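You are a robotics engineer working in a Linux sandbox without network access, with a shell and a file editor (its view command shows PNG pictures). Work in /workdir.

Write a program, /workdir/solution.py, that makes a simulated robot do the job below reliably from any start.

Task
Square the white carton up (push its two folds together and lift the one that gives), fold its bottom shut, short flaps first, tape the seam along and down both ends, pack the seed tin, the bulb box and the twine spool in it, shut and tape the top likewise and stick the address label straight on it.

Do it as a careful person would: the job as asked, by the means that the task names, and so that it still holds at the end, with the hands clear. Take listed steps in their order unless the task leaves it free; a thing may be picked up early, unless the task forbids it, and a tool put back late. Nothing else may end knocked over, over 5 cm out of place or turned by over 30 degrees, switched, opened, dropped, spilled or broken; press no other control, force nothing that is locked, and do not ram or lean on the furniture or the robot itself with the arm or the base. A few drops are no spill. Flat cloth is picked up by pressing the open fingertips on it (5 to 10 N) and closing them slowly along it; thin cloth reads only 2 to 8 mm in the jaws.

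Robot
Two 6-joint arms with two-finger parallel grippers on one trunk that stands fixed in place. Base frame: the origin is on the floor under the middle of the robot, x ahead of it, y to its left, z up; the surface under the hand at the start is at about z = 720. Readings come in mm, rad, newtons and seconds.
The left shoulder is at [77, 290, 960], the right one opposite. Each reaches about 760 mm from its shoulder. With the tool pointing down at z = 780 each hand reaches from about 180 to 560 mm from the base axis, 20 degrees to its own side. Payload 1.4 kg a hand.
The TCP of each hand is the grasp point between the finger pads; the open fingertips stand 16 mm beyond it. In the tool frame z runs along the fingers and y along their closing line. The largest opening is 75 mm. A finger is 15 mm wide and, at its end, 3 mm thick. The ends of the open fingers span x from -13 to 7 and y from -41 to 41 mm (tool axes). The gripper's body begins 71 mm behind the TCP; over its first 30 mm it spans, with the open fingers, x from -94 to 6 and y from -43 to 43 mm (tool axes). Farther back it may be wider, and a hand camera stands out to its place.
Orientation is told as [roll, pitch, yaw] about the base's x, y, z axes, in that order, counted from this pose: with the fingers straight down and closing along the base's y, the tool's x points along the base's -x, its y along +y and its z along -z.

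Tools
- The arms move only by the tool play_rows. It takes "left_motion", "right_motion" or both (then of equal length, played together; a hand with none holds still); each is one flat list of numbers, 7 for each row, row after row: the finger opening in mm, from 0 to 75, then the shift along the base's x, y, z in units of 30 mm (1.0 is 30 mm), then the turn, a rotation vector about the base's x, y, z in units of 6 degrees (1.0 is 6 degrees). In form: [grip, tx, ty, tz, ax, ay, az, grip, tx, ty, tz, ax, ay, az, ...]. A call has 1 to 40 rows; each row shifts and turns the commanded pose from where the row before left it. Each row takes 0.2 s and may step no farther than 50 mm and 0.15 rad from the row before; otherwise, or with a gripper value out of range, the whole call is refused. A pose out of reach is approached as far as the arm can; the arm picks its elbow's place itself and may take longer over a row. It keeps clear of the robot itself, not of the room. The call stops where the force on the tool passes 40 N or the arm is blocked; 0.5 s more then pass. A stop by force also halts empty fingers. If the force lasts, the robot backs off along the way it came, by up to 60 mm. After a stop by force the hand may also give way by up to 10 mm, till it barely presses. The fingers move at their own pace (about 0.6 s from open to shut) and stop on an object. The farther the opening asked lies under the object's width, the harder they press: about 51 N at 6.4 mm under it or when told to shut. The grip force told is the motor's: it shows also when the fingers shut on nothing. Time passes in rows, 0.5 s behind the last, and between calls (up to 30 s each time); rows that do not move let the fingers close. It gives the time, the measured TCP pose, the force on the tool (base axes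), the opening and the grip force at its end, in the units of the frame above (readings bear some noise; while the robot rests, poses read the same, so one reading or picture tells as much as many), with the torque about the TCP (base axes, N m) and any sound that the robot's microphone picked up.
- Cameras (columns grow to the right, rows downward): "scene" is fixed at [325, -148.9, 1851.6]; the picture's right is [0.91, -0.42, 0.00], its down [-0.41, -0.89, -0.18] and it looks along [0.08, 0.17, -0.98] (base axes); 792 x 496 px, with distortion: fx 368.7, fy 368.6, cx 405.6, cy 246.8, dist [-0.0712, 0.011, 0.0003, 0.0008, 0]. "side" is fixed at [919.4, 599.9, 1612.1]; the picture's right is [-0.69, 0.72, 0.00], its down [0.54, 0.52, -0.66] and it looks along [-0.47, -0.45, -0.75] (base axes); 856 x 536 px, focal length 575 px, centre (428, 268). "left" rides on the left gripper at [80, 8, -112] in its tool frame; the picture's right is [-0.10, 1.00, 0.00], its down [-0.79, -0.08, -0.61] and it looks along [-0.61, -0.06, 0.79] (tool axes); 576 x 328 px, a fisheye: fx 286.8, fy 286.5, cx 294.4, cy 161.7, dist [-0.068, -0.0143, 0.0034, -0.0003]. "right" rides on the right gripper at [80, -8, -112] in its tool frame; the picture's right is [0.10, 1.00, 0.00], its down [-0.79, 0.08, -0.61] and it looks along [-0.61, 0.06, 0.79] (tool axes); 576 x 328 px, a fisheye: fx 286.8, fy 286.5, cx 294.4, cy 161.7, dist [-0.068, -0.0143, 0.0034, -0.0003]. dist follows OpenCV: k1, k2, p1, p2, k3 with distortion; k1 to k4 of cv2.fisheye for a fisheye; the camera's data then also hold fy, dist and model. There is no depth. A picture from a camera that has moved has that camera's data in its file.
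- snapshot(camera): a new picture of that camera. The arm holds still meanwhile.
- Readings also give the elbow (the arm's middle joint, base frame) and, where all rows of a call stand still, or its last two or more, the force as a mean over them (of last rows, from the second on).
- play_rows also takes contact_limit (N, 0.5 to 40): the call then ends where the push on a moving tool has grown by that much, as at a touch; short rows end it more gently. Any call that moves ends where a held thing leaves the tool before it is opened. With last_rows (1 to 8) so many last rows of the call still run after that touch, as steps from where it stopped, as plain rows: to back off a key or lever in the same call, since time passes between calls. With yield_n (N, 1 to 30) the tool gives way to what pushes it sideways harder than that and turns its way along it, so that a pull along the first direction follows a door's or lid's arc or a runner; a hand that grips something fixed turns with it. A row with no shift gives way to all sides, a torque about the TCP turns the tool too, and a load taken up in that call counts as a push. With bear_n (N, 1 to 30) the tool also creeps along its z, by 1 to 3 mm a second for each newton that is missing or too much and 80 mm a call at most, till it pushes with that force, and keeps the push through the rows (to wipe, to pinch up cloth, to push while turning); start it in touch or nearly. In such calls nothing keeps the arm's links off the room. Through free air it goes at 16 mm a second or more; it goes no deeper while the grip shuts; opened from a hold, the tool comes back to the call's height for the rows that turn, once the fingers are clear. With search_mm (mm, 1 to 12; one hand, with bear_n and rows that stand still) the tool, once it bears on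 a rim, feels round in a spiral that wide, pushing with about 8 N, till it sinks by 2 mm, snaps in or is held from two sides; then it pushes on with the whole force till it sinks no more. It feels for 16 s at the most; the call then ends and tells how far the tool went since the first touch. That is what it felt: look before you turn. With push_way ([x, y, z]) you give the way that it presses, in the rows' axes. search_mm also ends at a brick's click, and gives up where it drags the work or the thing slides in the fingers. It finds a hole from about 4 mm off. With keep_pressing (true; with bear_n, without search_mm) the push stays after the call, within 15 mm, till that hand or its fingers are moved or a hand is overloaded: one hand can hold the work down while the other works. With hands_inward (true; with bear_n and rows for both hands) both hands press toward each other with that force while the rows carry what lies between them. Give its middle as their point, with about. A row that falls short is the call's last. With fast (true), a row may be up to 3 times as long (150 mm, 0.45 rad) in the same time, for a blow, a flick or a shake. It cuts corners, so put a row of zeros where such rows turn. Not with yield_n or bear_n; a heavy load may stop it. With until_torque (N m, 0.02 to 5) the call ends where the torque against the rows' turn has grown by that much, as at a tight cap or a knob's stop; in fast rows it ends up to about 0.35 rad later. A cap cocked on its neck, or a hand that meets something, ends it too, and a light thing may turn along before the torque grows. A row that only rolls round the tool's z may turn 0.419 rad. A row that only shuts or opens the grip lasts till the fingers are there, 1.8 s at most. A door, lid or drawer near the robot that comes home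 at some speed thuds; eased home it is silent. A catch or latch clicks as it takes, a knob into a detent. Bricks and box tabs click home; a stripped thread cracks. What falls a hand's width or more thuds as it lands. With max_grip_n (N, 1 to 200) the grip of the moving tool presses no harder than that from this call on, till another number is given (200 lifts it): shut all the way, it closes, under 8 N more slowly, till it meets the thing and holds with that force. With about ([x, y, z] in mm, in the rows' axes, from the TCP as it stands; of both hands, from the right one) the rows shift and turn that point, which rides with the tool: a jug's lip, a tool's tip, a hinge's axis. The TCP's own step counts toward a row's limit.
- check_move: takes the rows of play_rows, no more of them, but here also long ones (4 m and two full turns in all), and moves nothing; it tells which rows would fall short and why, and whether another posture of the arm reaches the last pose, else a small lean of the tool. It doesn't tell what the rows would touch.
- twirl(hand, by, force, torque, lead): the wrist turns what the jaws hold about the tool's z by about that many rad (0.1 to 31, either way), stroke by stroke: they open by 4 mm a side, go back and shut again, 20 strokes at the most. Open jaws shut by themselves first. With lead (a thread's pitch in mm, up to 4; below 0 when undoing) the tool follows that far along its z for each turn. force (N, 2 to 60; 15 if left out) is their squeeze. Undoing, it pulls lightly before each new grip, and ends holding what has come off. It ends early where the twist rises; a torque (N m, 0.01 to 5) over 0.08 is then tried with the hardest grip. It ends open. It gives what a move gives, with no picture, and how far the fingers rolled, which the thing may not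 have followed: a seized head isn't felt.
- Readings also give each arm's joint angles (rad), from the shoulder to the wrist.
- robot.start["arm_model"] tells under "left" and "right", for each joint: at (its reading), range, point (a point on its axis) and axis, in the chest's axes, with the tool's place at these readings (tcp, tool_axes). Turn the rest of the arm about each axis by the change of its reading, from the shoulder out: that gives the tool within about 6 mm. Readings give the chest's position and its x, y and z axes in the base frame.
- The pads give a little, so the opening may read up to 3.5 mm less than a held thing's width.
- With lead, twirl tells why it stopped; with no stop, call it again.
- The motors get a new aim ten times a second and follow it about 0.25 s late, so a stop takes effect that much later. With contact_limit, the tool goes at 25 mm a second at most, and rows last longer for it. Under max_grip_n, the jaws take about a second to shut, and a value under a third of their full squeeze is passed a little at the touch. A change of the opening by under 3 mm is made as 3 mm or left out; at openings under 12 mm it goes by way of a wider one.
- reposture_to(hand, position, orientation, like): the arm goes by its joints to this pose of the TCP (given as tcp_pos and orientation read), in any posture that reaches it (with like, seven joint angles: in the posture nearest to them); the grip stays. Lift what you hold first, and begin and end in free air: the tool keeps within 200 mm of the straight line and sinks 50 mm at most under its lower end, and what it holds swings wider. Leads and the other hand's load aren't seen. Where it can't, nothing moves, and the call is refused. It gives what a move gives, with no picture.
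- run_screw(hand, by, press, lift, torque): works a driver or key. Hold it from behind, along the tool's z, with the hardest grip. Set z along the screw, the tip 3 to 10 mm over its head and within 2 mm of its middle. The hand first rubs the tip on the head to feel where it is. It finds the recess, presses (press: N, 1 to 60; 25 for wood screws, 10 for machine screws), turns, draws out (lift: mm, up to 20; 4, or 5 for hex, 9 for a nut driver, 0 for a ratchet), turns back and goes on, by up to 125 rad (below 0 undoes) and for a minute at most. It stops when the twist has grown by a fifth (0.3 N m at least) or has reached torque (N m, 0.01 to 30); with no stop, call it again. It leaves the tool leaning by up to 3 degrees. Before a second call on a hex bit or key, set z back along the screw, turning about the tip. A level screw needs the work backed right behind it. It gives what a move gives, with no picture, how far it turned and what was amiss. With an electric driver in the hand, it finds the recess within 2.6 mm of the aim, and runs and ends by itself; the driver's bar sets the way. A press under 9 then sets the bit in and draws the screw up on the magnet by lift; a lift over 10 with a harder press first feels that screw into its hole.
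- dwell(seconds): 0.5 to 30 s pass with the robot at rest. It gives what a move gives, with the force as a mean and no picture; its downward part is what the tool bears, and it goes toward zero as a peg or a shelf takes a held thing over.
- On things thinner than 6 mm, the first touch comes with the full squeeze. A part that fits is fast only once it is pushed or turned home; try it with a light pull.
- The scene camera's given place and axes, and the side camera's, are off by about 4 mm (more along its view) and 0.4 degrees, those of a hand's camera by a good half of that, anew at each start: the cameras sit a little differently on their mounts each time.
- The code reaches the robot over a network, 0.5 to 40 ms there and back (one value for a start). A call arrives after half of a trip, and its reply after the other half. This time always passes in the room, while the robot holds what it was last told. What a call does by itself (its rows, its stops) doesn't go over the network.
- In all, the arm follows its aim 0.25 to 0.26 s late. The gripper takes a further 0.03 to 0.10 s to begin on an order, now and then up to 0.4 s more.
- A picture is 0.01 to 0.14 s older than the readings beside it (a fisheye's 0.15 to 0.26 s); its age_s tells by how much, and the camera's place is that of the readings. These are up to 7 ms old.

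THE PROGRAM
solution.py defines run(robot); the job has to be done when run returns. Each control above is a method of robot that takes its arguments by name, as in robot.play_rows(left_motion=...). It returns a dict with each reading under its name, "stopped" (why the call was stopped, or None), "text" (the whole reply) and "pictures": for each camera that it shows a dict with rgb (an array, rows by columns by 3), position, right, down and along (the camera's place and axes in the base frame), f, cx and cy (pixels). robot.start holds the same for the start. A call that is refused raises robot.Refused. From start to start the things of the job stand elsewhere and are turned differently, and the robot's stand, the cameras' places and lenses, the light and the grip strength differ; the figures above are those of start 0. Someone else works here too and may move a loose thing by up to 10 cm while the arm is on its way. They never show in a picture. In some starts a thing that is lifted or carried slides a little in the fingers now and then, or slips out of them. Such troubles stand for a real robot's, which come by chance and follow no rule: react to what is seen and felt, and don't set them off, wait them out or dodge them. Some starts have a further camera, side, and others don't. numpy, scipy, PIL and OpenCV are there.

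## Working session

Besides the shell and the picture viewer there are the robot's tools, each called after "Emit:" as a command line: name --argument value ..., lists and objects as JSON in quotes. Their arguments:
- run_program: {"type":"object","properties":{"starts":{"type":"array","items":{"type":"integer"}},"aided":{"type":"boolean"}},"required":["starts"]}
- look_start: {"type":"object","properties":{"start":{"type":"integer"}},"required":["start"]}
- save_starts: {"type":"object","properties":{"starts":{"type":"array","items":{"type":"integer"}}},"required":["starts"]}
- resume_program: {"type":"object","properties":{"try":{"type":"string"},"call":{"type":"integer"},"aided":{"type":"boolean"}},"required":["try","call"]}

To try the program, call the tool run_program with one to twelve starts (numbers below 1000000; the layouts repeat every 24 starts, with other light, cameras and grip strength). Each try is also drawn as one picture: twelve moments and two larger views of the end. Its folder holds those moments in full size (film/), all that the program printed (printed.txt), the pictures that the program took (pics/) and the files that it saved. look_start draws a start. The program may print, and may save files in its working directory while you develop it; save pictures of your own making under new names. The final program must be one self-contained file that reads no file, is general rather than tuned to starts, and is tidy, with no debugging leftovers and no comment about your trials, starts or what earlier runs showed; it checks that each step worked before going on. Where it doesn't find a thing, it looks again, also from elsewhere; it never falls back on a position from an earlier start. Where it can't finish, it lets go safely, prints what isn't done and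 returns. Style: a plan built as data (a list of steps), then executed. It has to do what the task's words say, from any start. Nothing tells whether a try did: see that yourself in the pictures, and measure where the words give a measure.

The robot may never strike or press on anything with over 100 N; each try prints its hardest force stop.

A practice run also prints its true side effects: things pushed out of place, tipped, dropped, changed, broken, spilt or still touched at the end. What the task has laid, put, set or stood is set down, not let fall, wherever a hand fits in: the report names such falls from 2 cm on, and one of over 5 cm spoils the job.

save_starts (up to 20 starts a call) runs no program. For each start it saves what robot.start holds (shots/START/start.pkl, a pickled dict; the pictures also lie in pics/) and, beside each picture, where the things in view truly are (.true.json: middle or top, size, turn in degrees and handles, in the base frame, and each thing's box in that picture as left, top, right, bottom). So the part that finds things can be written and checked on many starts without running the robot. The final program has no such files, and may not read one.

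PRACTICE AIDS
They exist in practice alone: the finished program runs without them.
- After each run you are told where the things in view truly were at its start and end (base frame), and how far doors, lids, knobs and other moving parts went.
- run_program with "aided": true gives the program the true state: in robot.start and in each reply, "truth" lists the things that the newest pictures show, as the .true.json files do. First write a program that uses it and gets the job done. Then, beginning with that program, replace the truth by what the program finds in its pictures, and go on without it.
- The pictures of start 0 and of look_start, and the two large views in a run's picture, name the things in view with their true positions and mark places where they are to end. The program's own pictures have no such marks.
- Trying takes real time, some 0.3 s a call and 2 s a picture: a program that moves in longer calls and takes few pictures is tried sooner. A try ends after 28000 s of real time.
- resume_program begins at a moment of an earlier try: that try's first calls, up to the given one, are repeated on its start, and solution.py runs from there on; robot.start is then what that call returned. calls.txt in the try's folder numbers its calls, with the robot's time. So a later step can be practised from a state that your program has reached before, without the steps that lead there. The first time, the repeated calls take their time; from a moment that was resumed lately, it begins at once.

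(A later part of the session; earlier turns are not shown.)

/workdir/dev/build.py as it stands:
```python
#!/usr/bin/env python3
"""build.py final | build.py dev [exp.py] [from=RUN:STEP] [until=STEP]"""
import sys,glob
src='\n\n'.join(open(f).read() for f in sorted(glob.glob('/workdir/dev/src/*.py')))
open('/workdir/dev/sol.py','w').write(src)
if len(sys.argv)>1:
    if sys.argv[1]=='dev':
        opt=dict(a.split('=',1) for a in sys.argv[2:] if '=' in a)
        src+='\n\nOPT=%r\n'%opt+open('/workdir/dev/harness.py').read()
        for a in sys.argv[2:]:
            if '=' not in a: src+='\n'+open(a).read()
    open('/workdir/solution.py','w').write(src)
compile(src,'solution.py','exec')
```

View /workdir/v/a.png

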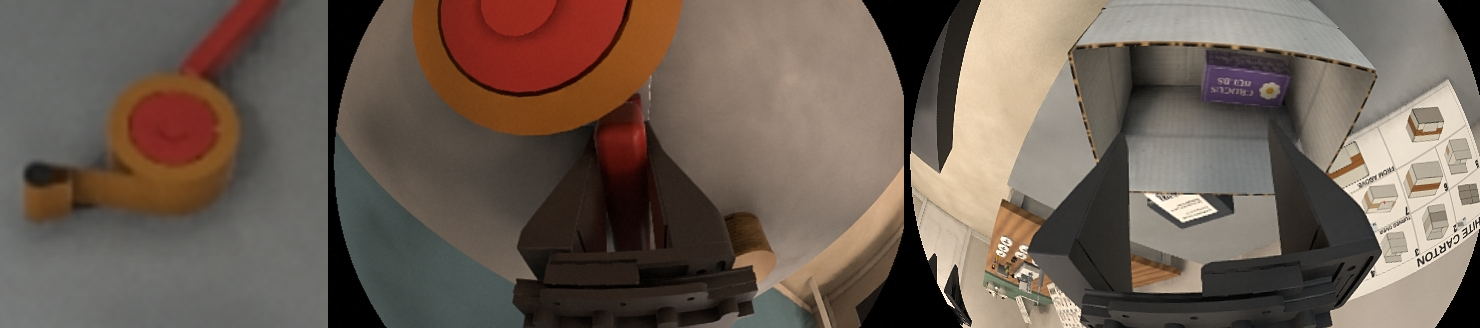

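```bash
cd /workdir; ls; ls v | head -50; wc -l dev/src/* v/solution_run118.py
```

```text
dev
keep
pics
runs
shots
solution.py
start0
v
a.png
b.png
dry.txt
solution_run100.py
solution_run104.py
solution_run108.py
solution_run112.py
solution_run118.py
   107 dev/src/00_head.py
    64 dev/src/10_camera.py
   101 dev/src/15_shapes.py
   408 dev/src/20_arm.py
   134 dev/src/30_flat.py
   150 dev/src/35_things.py
   144 dev/src/40_carton.py
   124 dev/src/50_job.py
   904 dev/src/55_steps.py
  2151 v/solution_run118.py
  4287 total
run 104 (final, unaided): 10/12. 136: square_up failed (carton did not open, then drifted left, right hand cannot reach). 140: gun slipped when laying it down -> "no reach or no room".
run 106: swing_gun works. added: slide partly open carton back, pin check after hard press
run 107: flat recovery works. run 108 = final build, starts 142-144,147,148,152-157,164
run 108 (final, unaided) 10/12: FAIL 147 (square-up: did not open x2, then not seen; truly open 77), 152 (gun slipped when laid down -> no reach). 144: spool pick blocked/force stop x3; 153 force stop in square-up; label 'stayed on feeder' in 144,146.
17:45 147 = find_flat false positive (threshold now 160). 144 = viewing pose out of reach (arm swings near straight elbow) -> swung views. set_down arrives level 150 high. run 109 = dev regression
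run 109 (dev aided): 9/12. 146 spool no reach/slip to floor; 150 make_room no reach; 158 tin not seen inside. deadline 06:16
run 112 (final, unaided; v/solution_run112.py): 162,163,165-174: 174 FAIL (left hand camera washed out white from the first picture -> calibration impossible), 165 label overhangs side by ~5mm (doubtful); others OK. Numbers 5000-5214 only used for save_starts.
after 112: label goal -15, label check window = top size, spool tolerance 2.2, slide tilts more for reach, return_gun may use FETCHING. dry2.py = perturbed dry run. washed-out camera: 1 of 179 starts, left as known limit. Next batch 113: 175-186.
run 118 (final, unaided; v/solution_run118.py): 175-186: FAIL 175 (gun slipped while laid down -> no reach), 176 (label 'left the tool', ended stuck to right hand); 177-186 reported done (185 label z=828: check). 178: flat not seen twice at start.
```

```bash
cd /workdir; cp v/solution_run118.py solution.py; cd dev; python3 build.py; diff sol.py ../v/solution_run118.py
```

```text
741c741
< def locate_flat(picture, rescale, enough=130):
---
> def locate_flat(picture, rescale):
765c765
<     return poses(fit.x) if len(points) + 2.5 * in_slots > enough else (None, None)
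---
>     return poses(fit.x) if len(points) + 2.5 * in_slots > 160 else (None, None)
768,769c768,769
< def find_flat(picture, enough=130):
<     return locate_flat(picture, False, enough)[1]
---
> def find_flat(picture):
>     return locate_flat(picture, False)[1]
1113c1113
<     flat = find_flat(picture, 160)
---
>     flat = find_flat(picture)
1118,1119c1118
<         flat = find_flat(picture)
<         return None if flat is None else (flat, None)
---
>         return None
```

```bash
cd /workdir; sed -n 1,470p dev/src/55_steps.py
```

```text
# ---------------------------------------------------------------- the steps

# Where the carton stands for folding and taping, for turning over and for packing: there both arms reach best.
FOLDING, FLIPPING, PACKING = on_table(476, 25, 44), on_table(465, 0, 90), on_table(440, -25, 40)
ELBOW_ROOM = block(np.eye(4), (300, 660), (-235, 250), (TABLE, TABLE + 60))
FLOOR = 6 - HEIGHT / 2


def pinch(carton, index, angle, along, heading, lean, up=40.0, out=0.0):
    """The fingers astride a flap."""
    return carton.flap(index, angle) @ tool((0, along, up), heading, lean) @ shift(z=-out)


def short_pinch(carton, arm, lean, out=0.0):
    """The fingers astride the short flap on the arm's own side; drawn back, they point away from the shoulder."""
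    hand = pinch(carton, 1 - arm.side, 0, 8 * arm.side, -90 * arm.side, lean, 50, out)
    tilt = out / 2.4 * hand[:2, 1] @ unit(arm.base[:2] - hand[:2, 3])
    return hand @ shift(z=FINGERTIP) @ rx(tilt) @ shift(z=-FINGERTIP)


def flap_push(carton, index, angle, up, along):
    """A point on a creased flap's outer face, and the push that holds the flap at that angle."""
    flap = carton.flap(index, angle)
    moment = (250, 320)[index % 2] * np.clip((angle - carton.flaps[index]) / 29, 0, 1)
    return carry(flap, [3, along, up]), -flap[:3, 0] * moment / up


def pin(flat, y, z):
    return flat @ tool((-65, y, z), 80, 40, -80)


def hook(flat, angle):
    """The open hand over the carton, with one finger slanting in under the fold that is lifted to an angle."""
    fold = (28 + 150 * cos(angle), -26, 150 * sin(angle) - angle / 10)
    return flat @ tool(fold, 180, np.interp(angle, [0, 7, 18, 90, 140], [17, 32, 42, 46, 60]), -90) @ shift(y=35)


def spindle(carton, arm, up, roll, apart=0.0):
    """The shut fingertips on the end wall on the arm's own side, with the carton raised and rolled between them."""
    pivot = shift(z=up) @ carton.wall(1 - arm.side) @ shift(1.5 + apart, -4 * arm.side, -25)
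    askew = bearing(pivot[:, 0]) - bearing(carton.pose[:2, 3] - (60, 0)) - 90 * arm.side
    return pivot @ rz(-askew / 2) @ rx(-45 * arm.side) @ tool((0, 0, 0), 180, 71 - apart / 2, arm.side * (165 - roll))


def holding(carton, turn=48, tilt=75):
    """The shut fingertips on the top, well beside the seam."""
    return carton.seam @ tool((-55, -60, 1), turn, tilt)


def top_grasp(name, turn, tilt, lean=0.0, along=0.0):
    """The hand across the top of a thing, in the thing's frame."""
    return rz(turn) @ shift(along, 0, SIZES[name][2] - 17) @ rx(lean) @ tool((0, 0, 0), 0, tilt)


def gun_grasp(along, tilt, turn):
    """The hand across the gun's handle, from the gun's place on the table."""
    return GUN_REST @ shift(along, HANDLE) @ rz(turn) @ ry(180 - tilt)


CARRYING, FETCHING, TAPING = gun_grasp(-206, 15, 0), gun_grasp(-206, 30, 0), gun_grasp(-186, -5, 180)
# The hand is nearly as long as the carton; its tilt and the place of its grip bring a box to the far end.
BOX_GRIPS = [(turn, tilt, 0, along) for tilt, along in ((8, -26), (12, -18), (4, -34)) for turn in (0, 180)]
SPOOL_GRIPS = [(turn, -16) for turn in range(0, 360, 15)]
HOLDS = ((48, 75), (48, 65), (40, 70), (48, 55), (32, 70), (40, 55), (24, 65))
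DOWN = (0, -5.5)    # the roller's push that makes the tape stick
ROLLING = ((50, 0), (55, 30), (50, 60), (40, 90), (28, 135), (10, 184), (-27, 184))


def stuffing(name):
    """Balls that fill a thing's lower half."""
    if name == GUN:
        return moved(GUN_REST, GUN_SHAPE)
    x, y = np.array(SIZES[name][:2]) / (2.6 if name == SPOOL else 2) - 8
    return np.c_[cuboid((-x, x), (-y, y), [10]), np.full(9, 10)]


class Job(Bench):
    """The steps of the job. Each looks first, may be begun anew, and raises Failed unless it has worked."""

    def __init__(self, robot):
        super().__init__(robot)
        self.homes = {}     # where each thing was first taken from
        self.gun_park = self.flat_goal = self.folding = self.flipping = self.packing = None
        self.weight = 1.7   # the carton's, in N
        self.failures = 0   # of the step at hand
        self.hub = None     # how the gun's hub showed when the fingers shut on it
        self.rise = 0.0     # how much higher than reckoned the gun's roller meets the carton

    def recover(self):
        """Back out of any touch, put back what is still held, and draw the arms in."""
        for arm in self.arms:
            if arm.taken is None or arm.width < 10:
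                arm.unload()
            if not arm.parked:
                here, grip = arm.pose, None if arm.taken or arm.width < 0.5 else min(75, arm.width + 20)
                with suppress(Failed):
                    self.move({arm: Order(here, grip), "rows": 3})
                    self.move({arm: shift(z=70) @ here if arm.taken else shift(z=15) @ here @ shift(z=-55)}, speed=60)
        for arm in self.arms:
            if arm.taken:
                self.set_down(arm, *arm.taken)
        self.park()

    # ---- loose things

    def close_on(self, arm, name, grasp, width, force):
        """Come down on a thing from just above it and grip it."""
        pose = self.things[name] @ grasp
        self.move({arm: pose @ shift(z=-58), "speed": 100}, {arm: pose @ shift(z=-30)}, speed=50)
        self.settle(arm, within=2)
        self.move({arm: pose}, speed=30)
        if arm.lag @ pose[:3, 2] > 9:
            raise Failed(f"a finger came down on the {name}")
        self.shut(force, arm)
        if abs(arm.width + 1 - width) > 5:
            raise Failed(f"the {name} is not in the fingers")

    def lift(self, arm, name, grasp):
        """Raise a gripped thing where there is room; one that can roll is first taken away from the table's edge."""
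        pose = self.things.pop(name)
        self.homes.setdefault(name, pose)
        arm.taken = name, pose, grasp
        arm.held = moved(inverse(grasp), stuffing(name))
        arm.load = WEIGHTS[name], carry(inverse(grasp), (-125, 42, 29) if name == GUN else (0, 0, 18))
        starts = [(0, 0, 25), (-22, 0, 25), (0, 22 * arm.side, 25)]
        if name == SPOOL and pose[0, 3] < 440:
            starts[:0] = [(50, 0, 12), (45, -35, 12), (35, -60, 12), (25, 0, 12)]
        ways = [[shift(x, y, z) @ pose @ grasp for z in (up, 65)] for x, y, up in starts]
        way = max(ways, key=lambda way: min(10, arm.ease(way, arm.width, self.obstacles()[1:])))
        self.move(*({arm: hand} for hand in way), speed=70)

    def pick(self, arm, name, grips):
        """Take a small thing, after a close look at it where that can be had; tell by which of the grips."""
        for looks in range(4):
            pose = self.things[name]
            grip = arm.choose(grips, lambda g: [shift(z=z) @ pose @ top_grasp(name, *g) for z in (0, 65)], 75,
                              self.obstacles(name), 12 if name == SPOOL else 7)
            grasp = top_grasp(name, *grip)
            views = [arm.swung(pose @ grasp, angle) @ shift(22, 0, -105) for angle in (0, 8, 16, 24, 32, -8)]
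            self.go({arm: Order(max(views, key=lambda view: min(10, arm.ease([view], 75, self.obstacles()))), 75)})
            seen = find_thing(self.glance(arm)[0], name) if looks < 3 else pose
            if seen is None or norm((seen - pose)[:2, 3]) > 35:
                self.park(arm)
                self.see(name)
                continue
            turn = wrap(difference(pose, seen)[5], 180) * (name != SPOOL)
            self.things[name] = on_table(*seen[:2, 3], bearing(pose[:, 0]) + turn)
            if norm((seen - pose)[:2, 3]) < 18 and abs(turn) < 8:
                break
        self.close_on(arm, name, grasp, SIZES[name][1], 12)
        self.lift(arm, name, grasp)
        return grip

    def set_down(self, arm, name, pose, grasp):
        """Bring a thing level over its place, lower it there and let go."""
        hand = pose @ grasp
        higher = np.clip((arm.goal - hand)[2, 3] - 65, 0, 85)
        self.go({arm: arm.swung(shift(z=65 + higher) @ hand, higher / 8)}, 150)
        self.move({arm: shift(z=14) @ hand}, speed=80)
        arm.unload()
        self.move({arm: shift(z=-2) @ hand}, speed=25)
        if norm(arm.lag) > 15:      # it rests on something: stop pressing before letting go
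            hand = arm.pose
            self.move({arm: hand})
        self.move({arm: Order(grip=min(75, arm.width + 28)), "rows": 4}, {arm: shift(z=65) @ hand})
        self.things[name] = pose

    def shift_thing(self, arm, name, keep_free):
        """Move a small thing to a free place within easy reach."""
        old, turns = self.things[name], range(0, 360, 45 if name == SPOOL else 180)
        grips = [(turn, tilt, lean) for lean in (0, 8, -8, 18, -18) for tilt in (0, 15, 30, 45) for turn in turns]
        grasp = top_grasp(name, *self.pick(arm, name, grips))
        places = [on_table(x, arm.side * y, yaw) for x in range(400, 500, 20) for y in range(280, 541, 20)
                  for yaw in (90, -90, 45, -135, 135, -45, 0, 180)]
        places.sort(key=lambda place: norm((place - old)[:2, 3]))
        place = arm.choose(places, lambda p: [p @ grasp], 75, self.around() + keep_free, 22)
        self.set_down(arm, name, place, grasp)
        self.park(arm)
        self.see(name)

    def packer(self, name):
        """The arm that packs a thing, and its grips for that."""
        return (self.left, SPOOL_GRIPS) if name == SPOOL else (self.right, BOX_GRIPS)

    def make_room(self, name):
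        """Move a thing that lies in the way of the work, or too far off to be taken with the hand upright."""
        pose, (arm, grips) = self.see(name), self.packer(name)
        ease = max(arm.ease([shift(z=z) @ pose @ top_grasp(name, *grip) for z in (0, 65)], 75, self.around(name, TIN))
                   for grip in grips)
        if gap(moved(pose, stuffing(name)), [ELBOW_ROOM]) < 0 or ease < (0 if name == SPOOL else 6):
            feeder = block(self.things[FEEDER], (-130, 90), (-95, 95), (0, 75))
            self.shift_thing(arm, name, [ELBOW_ROOM, self.flat_block(self.flat), feeder])

    @staticmethod
    def flat_block(flat, swing=0):
        return block(flat, (-182 - swing, 182), (-128, 128), (0, 60))

    # ---- the tape gun

    def push_gun(self, tips, blocks):
        """Take the shut left fingertips along some points, of which the first and the last are above the gun."""
        left = self.left

        def way(posture):
            return [tool(tip, bearing(tip - left.base), *posture) for tip in tips]
        above, *push = way(left.choose(product((15, 30, 42, 54, 65), (0, 90, -90)), way, 0, blocks, 8))
        self.go({left: Order(above, 0)})
        self.move(*({left: hand} for hand in push), speed=40)
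        self.park()

    def swing_gun(self):
        """Push the gun's handle round its hub, toward the shoulder."""
        pose = self.things[GUN]
        turn = np.clip(wrap(bearing(carry(pose, HUB) - self.left.base) - bearing(pose[:, 0])), -65, 65)
        way = [(0, 38, 110), (0, 38, 20), (0, 12, 20), (0.33, 12, 20), (0.67, 12, 20), (1, 12, 20), (1, 30, 110)]
        tips = [carry(pose @ shift(*HUB) @ rz(part * turn), (-240, HANDLE + np.sign(turn) * aside, up) - HUB)
                for part, aside, up in way]
        self.push_gun(tips, self.obstacles(GUN) + solids(GUN, pose)[2:])

    def grip_gun(self, grasp):
        self.go({self.left: Order(self.things[GUN] @ grasp @ shift(z=-85), 60)})
        self.close_on(self.left, GUN, grasp, 22, 200)

    def ready_gun(self, wanted=None):
        """Take the gun to its parking place, where every grasp is in reach, unless it lies well for the wanted one."""
        def ease(grasp):
            return self.left.ease([self.things[GUN] @ shift(z=up) @ grasp for up in (0, 65)], 60, self.obstacles(GUN))
        upset = find_upset_gun(self.scene())
        if upset is not None:   # tip it back onto the side that it lay on
            self.push_gun(carry(upset, [(0, 65, 190), (0, 65, 88), (0, -35, 88), (0, -35, 150)]), self.obstacles(GUN))
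        in_the_way = gap(moved(self.see(GUN), stuffing(GUN)), [ELBOW_ROOM]) < 0
        if wanted is not None and ease(wanted) > 0 and not in_the_way:
            return
        for swings in range(4):
            grasp = max((CARRYING, FETCHING, TAPING), key=lambda grasp: min(0, ease(grasp)))
            if ease(grasp) > -6 * swings - 3:
                self.grip_gun(grasp)
                self.lift(self.left, GUN, grasp)
                self.set_down(self.left, GUN, self.gun_park, grasp)
                self.park()
                self.see(GUN)
                return
            self.swing_gun()
            self.see(GUN)
        raise Failed("the tape gun is out of reach")

    def see_hub(self):
        return hub_outline(self.glance(self.left)[0], self.left.pose @ inverse(TAPING))

    def check_gun(self):
        if np.median(abs(self.see_hub() - self.hub)) > 3.6:
            raise Failed("the tape gun has slid in the fingers")

    def clear_of_feeder(self, place, height, hands):
        """The place, swung round the robot until the carton and the right hand have room beside the feeder."""
        feeder = self.around(GUN, SPOOL, TIN, BULBS)
        corners = np.c_[cuboid((-LENGTH / 2, LENGTH / 2), (-WIDTH / 2, WIDTH / 2), [70]), np.full(9, 20)]

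        def room(pose):
            ease = self.right.ease(hands(Carton(pose @ shift(z=height))), 0, feeder)
            return min(12, gap(moved(pose, corners), feeder), ease)
        return max((shift(60) @ rz(angle) @ shift(-60) @ place for angle in range(0, 19, 2)), key=room)

    def choose_places(self):
        """Where to work on the carton, and where to lay the gun so that the hand can take it either way round."""
        right = self.right
        self.flat_goal = right.choose([on_table(530, y, -90 - (y - 20) / 4) for y in range(40, 111, 10)],
                                      lambda flat: [hook(flat @ shift(22, 10), angle) for angle in (0, 7, 139)], 70,
                                      self.around(GUN, SPOOL))
        self.folding = self.clear_of_feeder(FOLDING, HEIGHT / 2, lambda carton: [holding(carton)])
        self.packing = self.clear_of_feeder(PACKING, HEIGHT / 2, lambda carton: [short_pinch(carton, right, 20)])
        self.flipping = self.clear_of_feeder(FLIPPING, HEIGHT / 2 + FLAP,
                                             lambda carton: [spindle(carton, right, *stage) for stage in ROLLING])
        keep_free = [self.flat_block(self.flat), self.flat_block(self.flat_goal, 55),
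                     block(self.flipping, (0, 255), (-100, 80), (0, 60))]
        places = [on_table(x, y, yaw) @ shift(195, -HANDLE) for y in range(420, 581, 20)
                  for x in range(380, 541, 20) for yaw in (-60, -45, -75, -30)]
        picture = self.scene()
        places = [p for p in places if carry(p, [-125, 42, 0])[1] < 540
                  and self.left.ease([p @ shift(z=z) @ g for z in (0, 65) for g in (CARRYING, TAPING)], 60, FIXED) > 8]
        places.sort(key=lambda p: not picture.shows(carry(p, outline(GUN))))
        for without in ((GUN,), (GUN, SPOOL)):
            rooms = [gap(moved(p, stuffing(GUN)), keep_free + self.around(*without)) for p in places]
            self.gun_park = places[np.argmax(np.minimum(rooms, 45))]
            if max(rooms) > 25:
                break
        if SPOOL in without:
            self.shift_thing(self.left, SPOOL, keep_free + [block(self.gun_park, (-310, 20), (-25, 120), (0, 60))])

    def return_gun(self):
        left = self.left
        grasp = CARRYING if left.joints_for(shift(z=65) @ self.homes[GUN] @ CARRYING)[1] > -0.06 else FETCHING
        self.ready_gun(grasp)
        self.grip_gun(grasp)
        self.lift(left, GUN, grasp)
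        home = left.choose([shift(y=y) @ self.homes[GUN] for y in (0, 15, 30)], lambda place: [place @ grasp], 50,
                           self.around() + self.carton.panels(), 10)
        self.set_down(left, GUN, home, grasp)
        self.park()
        if not close(self.homes[GUN] @ shift(-141, 50), self.see(GUN) @ shift(-141, 50), 42, 20):
            raise Failed("the tape gun is not back in its place")

    # ---- opening the carton

    def slide(self, start, end, spots, height, inward, tilt, force, above=70.0):
        """Slide what lies at one pose to another, with the shut fingertips pressed on two spots of it."""
        def hand(arm, spot, more, pose, up):
            return tool(carry(pose, spot) + (height + up) * Z, -arm.side * inward, tilt + more)

        def posture(arm, spot):
            stages = list(product((start, end), (0, above)))
            return arm, spot, arm.choose((0, 7, 14, 21), lambda more: [hand(arm, spot, more, *s) for s in stages],
                                         0, FIXED[1:], 0)
        postures = list(map(posture, self.arms, spots))

        def hands(part, up=0.0, press=0.0, drag=0.0):
            here, ahead = between(start, end, part), between(start, end, part + 0.01)
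            return {arm: Order(hand(arm, spot, more, here, up), 0,
                               press * (drag * unit(carry(ahead, spot) - carry(here, spot)) - Z))
                    for arm, spot, more in postures}
        self.go(hands(0, above))
        self.move({**hands(0, 15), "speed": 70}, {**hands(0, -2), "speed": 25}, {**hands(0, 0, force), "rows": 3})
        beyond = 1 + 6 / norm(carry(end, spots) - carry(start, spots), axis=1).max()
        self.move(*(hands(part, 0, force, 0.35) for part in np.linspace(0.01, beyond, 5)), speed=40)
        self.move(hands(1), hands(1, 60))
        self.park()

    def place_flat(self):
        """Slide the lying carton to where both hands can open it; if it is a little open, that presses it flat."""
        rim = np.c_[FLAT_POINTS[~FLAT_LINES], np.zeros((~FLAT_LINES).sum())]
        for stroke in range(7):
            flat, corner = self.see_lying()
            if close(flat, self.flat_goal, 12 + 2 * stroke + corner / 2, 4 + stroke / 2):
                return flat, corner
            turn = np.clip(difference(flat, self.flat_goal)[5], -55, 55)

            def room(*poses):
                return min(gap(moved(between(a, b, part), rim), self.around())
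                           for a, b in zip(poses, poses[1:]) for part in np.linspace(0.1, 1, 10))
            yaw, goal = bearing(flat[:, 0]), self.flat_goal[:2, 3]
            ends = [on_table(x, y, yaw + part * turn) for part in (1, 0.3) for x, y in
                    [goal, *product((500, 470, 440), goal[1] + np.array([0, 30, -30, 60]))]]
            end = max(ends, key=lambda pose: min(12, room(flat, pose, self.flat_goal)))
            spots = [carry(rz(-yaw - difference(flat, end)[5] / 2), [0, 95 * arm.side, 0]) for arm in self.arms]
            self.flat, self.carton = between(flat, end, 0.7), None
            self.slide(flat, end, spots, 8, 28, 25, 4 + stroke / 2, 70 + WIDTH * sin(corner))
        raise Failed("the flat carton would not slide to its place")

    def pin_down(self, flat):
        """Slip the left fingertips onto the narrow rim by which the lower layer sticks out, and press it down.

        Tell at what height they rest on the bare table.
        """
        left = self.left
        table = self.touch(left, pin(flat, -140, 0), 10)
        self.move({left: pin(flat, -140, 0)})
        hover = table + 8
        for _ in range(5):
            self.move({left: pin(flat, -160, hover + 6)}, {left: pin(flat, -154, hover)},
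                      {left: pin(flat, -131, hover)}, speed=30)
            self.settle(left)
            self.move({left: pin(flat, -118, hover)}, speed=12)
            too_low = left.tip[2] < TABLE + table + 4.3
            self.move({left: Order(pin(flat, -117, table + 3), push=-10 * Z), "rows": 4})
            if not too_low and -0.7 < left.tip[2] - TABLE - table < 5.5:
                return TABLE + table
            hover += 1 if left.tip[2] < TABLE + table + 5.5 else -1
            self.move({left: pin(flat, -121, hover + 8)}, speed=30)
        raise Failed("the fingers missed the rim of the lower layer")

    def square_up(self):
        """Hold the lower layer down, push the fold that gives toward the other and lift it to well past square."""
        left, right = self.arms
        flat, start = self.see_lying()
        if start > 68:
            return
        if not close(flat, self.flat_goal, 30 + start / 2, 9 + start / 6):
            flat, start = self.place_flat()
        inward = -flat[:3, 0]
        right.point = np.array([0, -35, FINGERTIP])

        def behind(back, up):
            return shift(*-back * inward + up * Z) @ hook(flat, start)

        def lifted(angle, force):
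            return {right: Order(hook(flat, angle), push=force * inward), "speed": np.clip(angle, 25, 70)}
        self.go({left: Order(pin(flat, -145, 60), 0), right: Order(behind(14, 80), 70)})
        table = self.pin_down(flat)
        self.move({right: behind(14, 8)}, {right: Order(behind(12, 1), push=-2 * Z), "rows": 4}, speed=70)
        self.move({left: Order(pin(flat, -117, 4), push=flat[:3, :3] @ (2, 2, -17)),
                   right: Order(behind(-2, 1), push=6 * inward - Z), "rows": 6})
        if left.tip[2] < table - 0.8 - self.failures / 2:
            raise Failed("the fingers slipped off the rim of the lower layer")
        forces = {7: 6, 18: 6, 32: 4, 50: 3, 72: 2, 95: 2, 117: 2, 139: 2}
        self.move(*(lifted(angle, force) for angle, force in forces.items() if angle > start))
        self.move(*(lifted(angle, 0) for angle in (123, 107, 91, 75)))
        self.move({right: shift(z=70) @ hook(flat, 72)},
                  {left: pin(flat, -135, 15), "speed": 60}, {left: pin(flat, -160, 70)})
        right.unload()
        self.carton = lying_carton(flat, 79)
        self.park()
        if self.see_lying()[1] < 68:
            raise Failed("the carton did not open")

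    def grip_short_flaps(self, carton, leans):
        self.go({arm: Order(short_pinch(carton, arm, leans[arm], 48), 40) for arm in self.arms})
        self.move({arm: short_pinch(carton, arm, leans[arm]) for arm in self.arms}, speed=60)
        self.shut(25, *self.arms)
        self.check_flaps(*self.arms)
        for arm in self.arms:
            arm.load = (self.weight / 2, Z * 100)

    @staticmethod
    def check_flaps(*arms):
        if any(not 0.8 < arm.width < 9 for arm in arms):
            raise Failed("a flap is not in the fingers")

    def bring(self, poses, leans, speed=55.0):
        legs = [{arm: short_pinch(Carton(pose), arm, leans[arm]) for arm in self.arms} for pose in poses]
        self.move(*legs, speed=speed)
        self.carton = self.carton._replace(pose=poses[-1])

    def release_short_flaps(self, pose, leans):
        for arm in self.arms:
            arm.unload()
        self.bring([pose], leans, 30)
        self.move({**{arm: Order(grip=50) for arm in self.arms}, "rows": 3},
                  {arm: short_pinch(Carton(pose), arm, leans[arm], 48) for arm in self.arms})
        self.park()

    def stand_up(self):
        """Tip the lying carton onto its top flaps, by its short bottom flaps."""
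        lying = self.see_carton()
        if lying.pose[2, 2] > 0.5:
            return
        foot = lying.wall(LEFT)[:3, 3]
        start, end = on_table(*foot[:2], bearing(lying.pose[:, 0])), on_table(465, 10, 90)

        def tipped(angle, up=6):
            return between(start, end, angle / 90) @ shift(z=76 * cos(angle) + 127 * sin(angle) + up) @ rx(angle - 90)
        leans = dict.fromkeys(self.arms, -30)
        self.grip_short_flaps(lying, leans)
        self.outcomes = [lying, Carton(tipped(90, -1), 87)]
        self.bring([tipped(angle) for angle in (0, 15, 30, 48)] + [tipped(48, 0)], leans)
        for arm in self.arms:
            leans[arm] = 20
            self.move({arm: Order(grip=25), "rows": 3}, {arm: short_pinch(Carton(tipped(48, 0)), arm, 20)}, speed=100)
            self.shut(25, arm)
        self.bring([tipped(angle) for angle in (60, 75, 90)], leans)
        self.release_short_flaps(tipped(90, -1), leans)
        if self.see_carton().pose[2, 2] < 0.5:
            raise Failed("the carton fell back on its side")

    def turn(self, place):
        """Take the standing carton to a place by its short flaps."""
        for stroke in range(6):
            carton = self.see_carton()
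            goal = shift(z=carton.pose[2, 3] - TABLE) @ place
            if close(carton.pose, goal, 16 + stroke, 4 + stroke / 2):
                return
            for part in (1, 0.6, 0.35):
                way = [shift(z=6) @ between(carton.pose, goal, part * step) for step in np.linspace(0, 1, 6)]

                def path(arm, lean):
                    return [short_pinch(Carton(pose), arm, lean, out) for pose in way for out in (0, 48)]
                leans = {arm: arm.choose((20, 32, 8, 44, -5, 55, -18, -30), lambda lean: path(arm, lean), 40,
                                         FIXED + self.around()) for arm in self.arms}
                if min(arm.ease(path(arm, leans[arm]), 40, FIXED) for arm in self.arms) > 5:
                    break
            self.grip_short_flaps(carton, leans)
```

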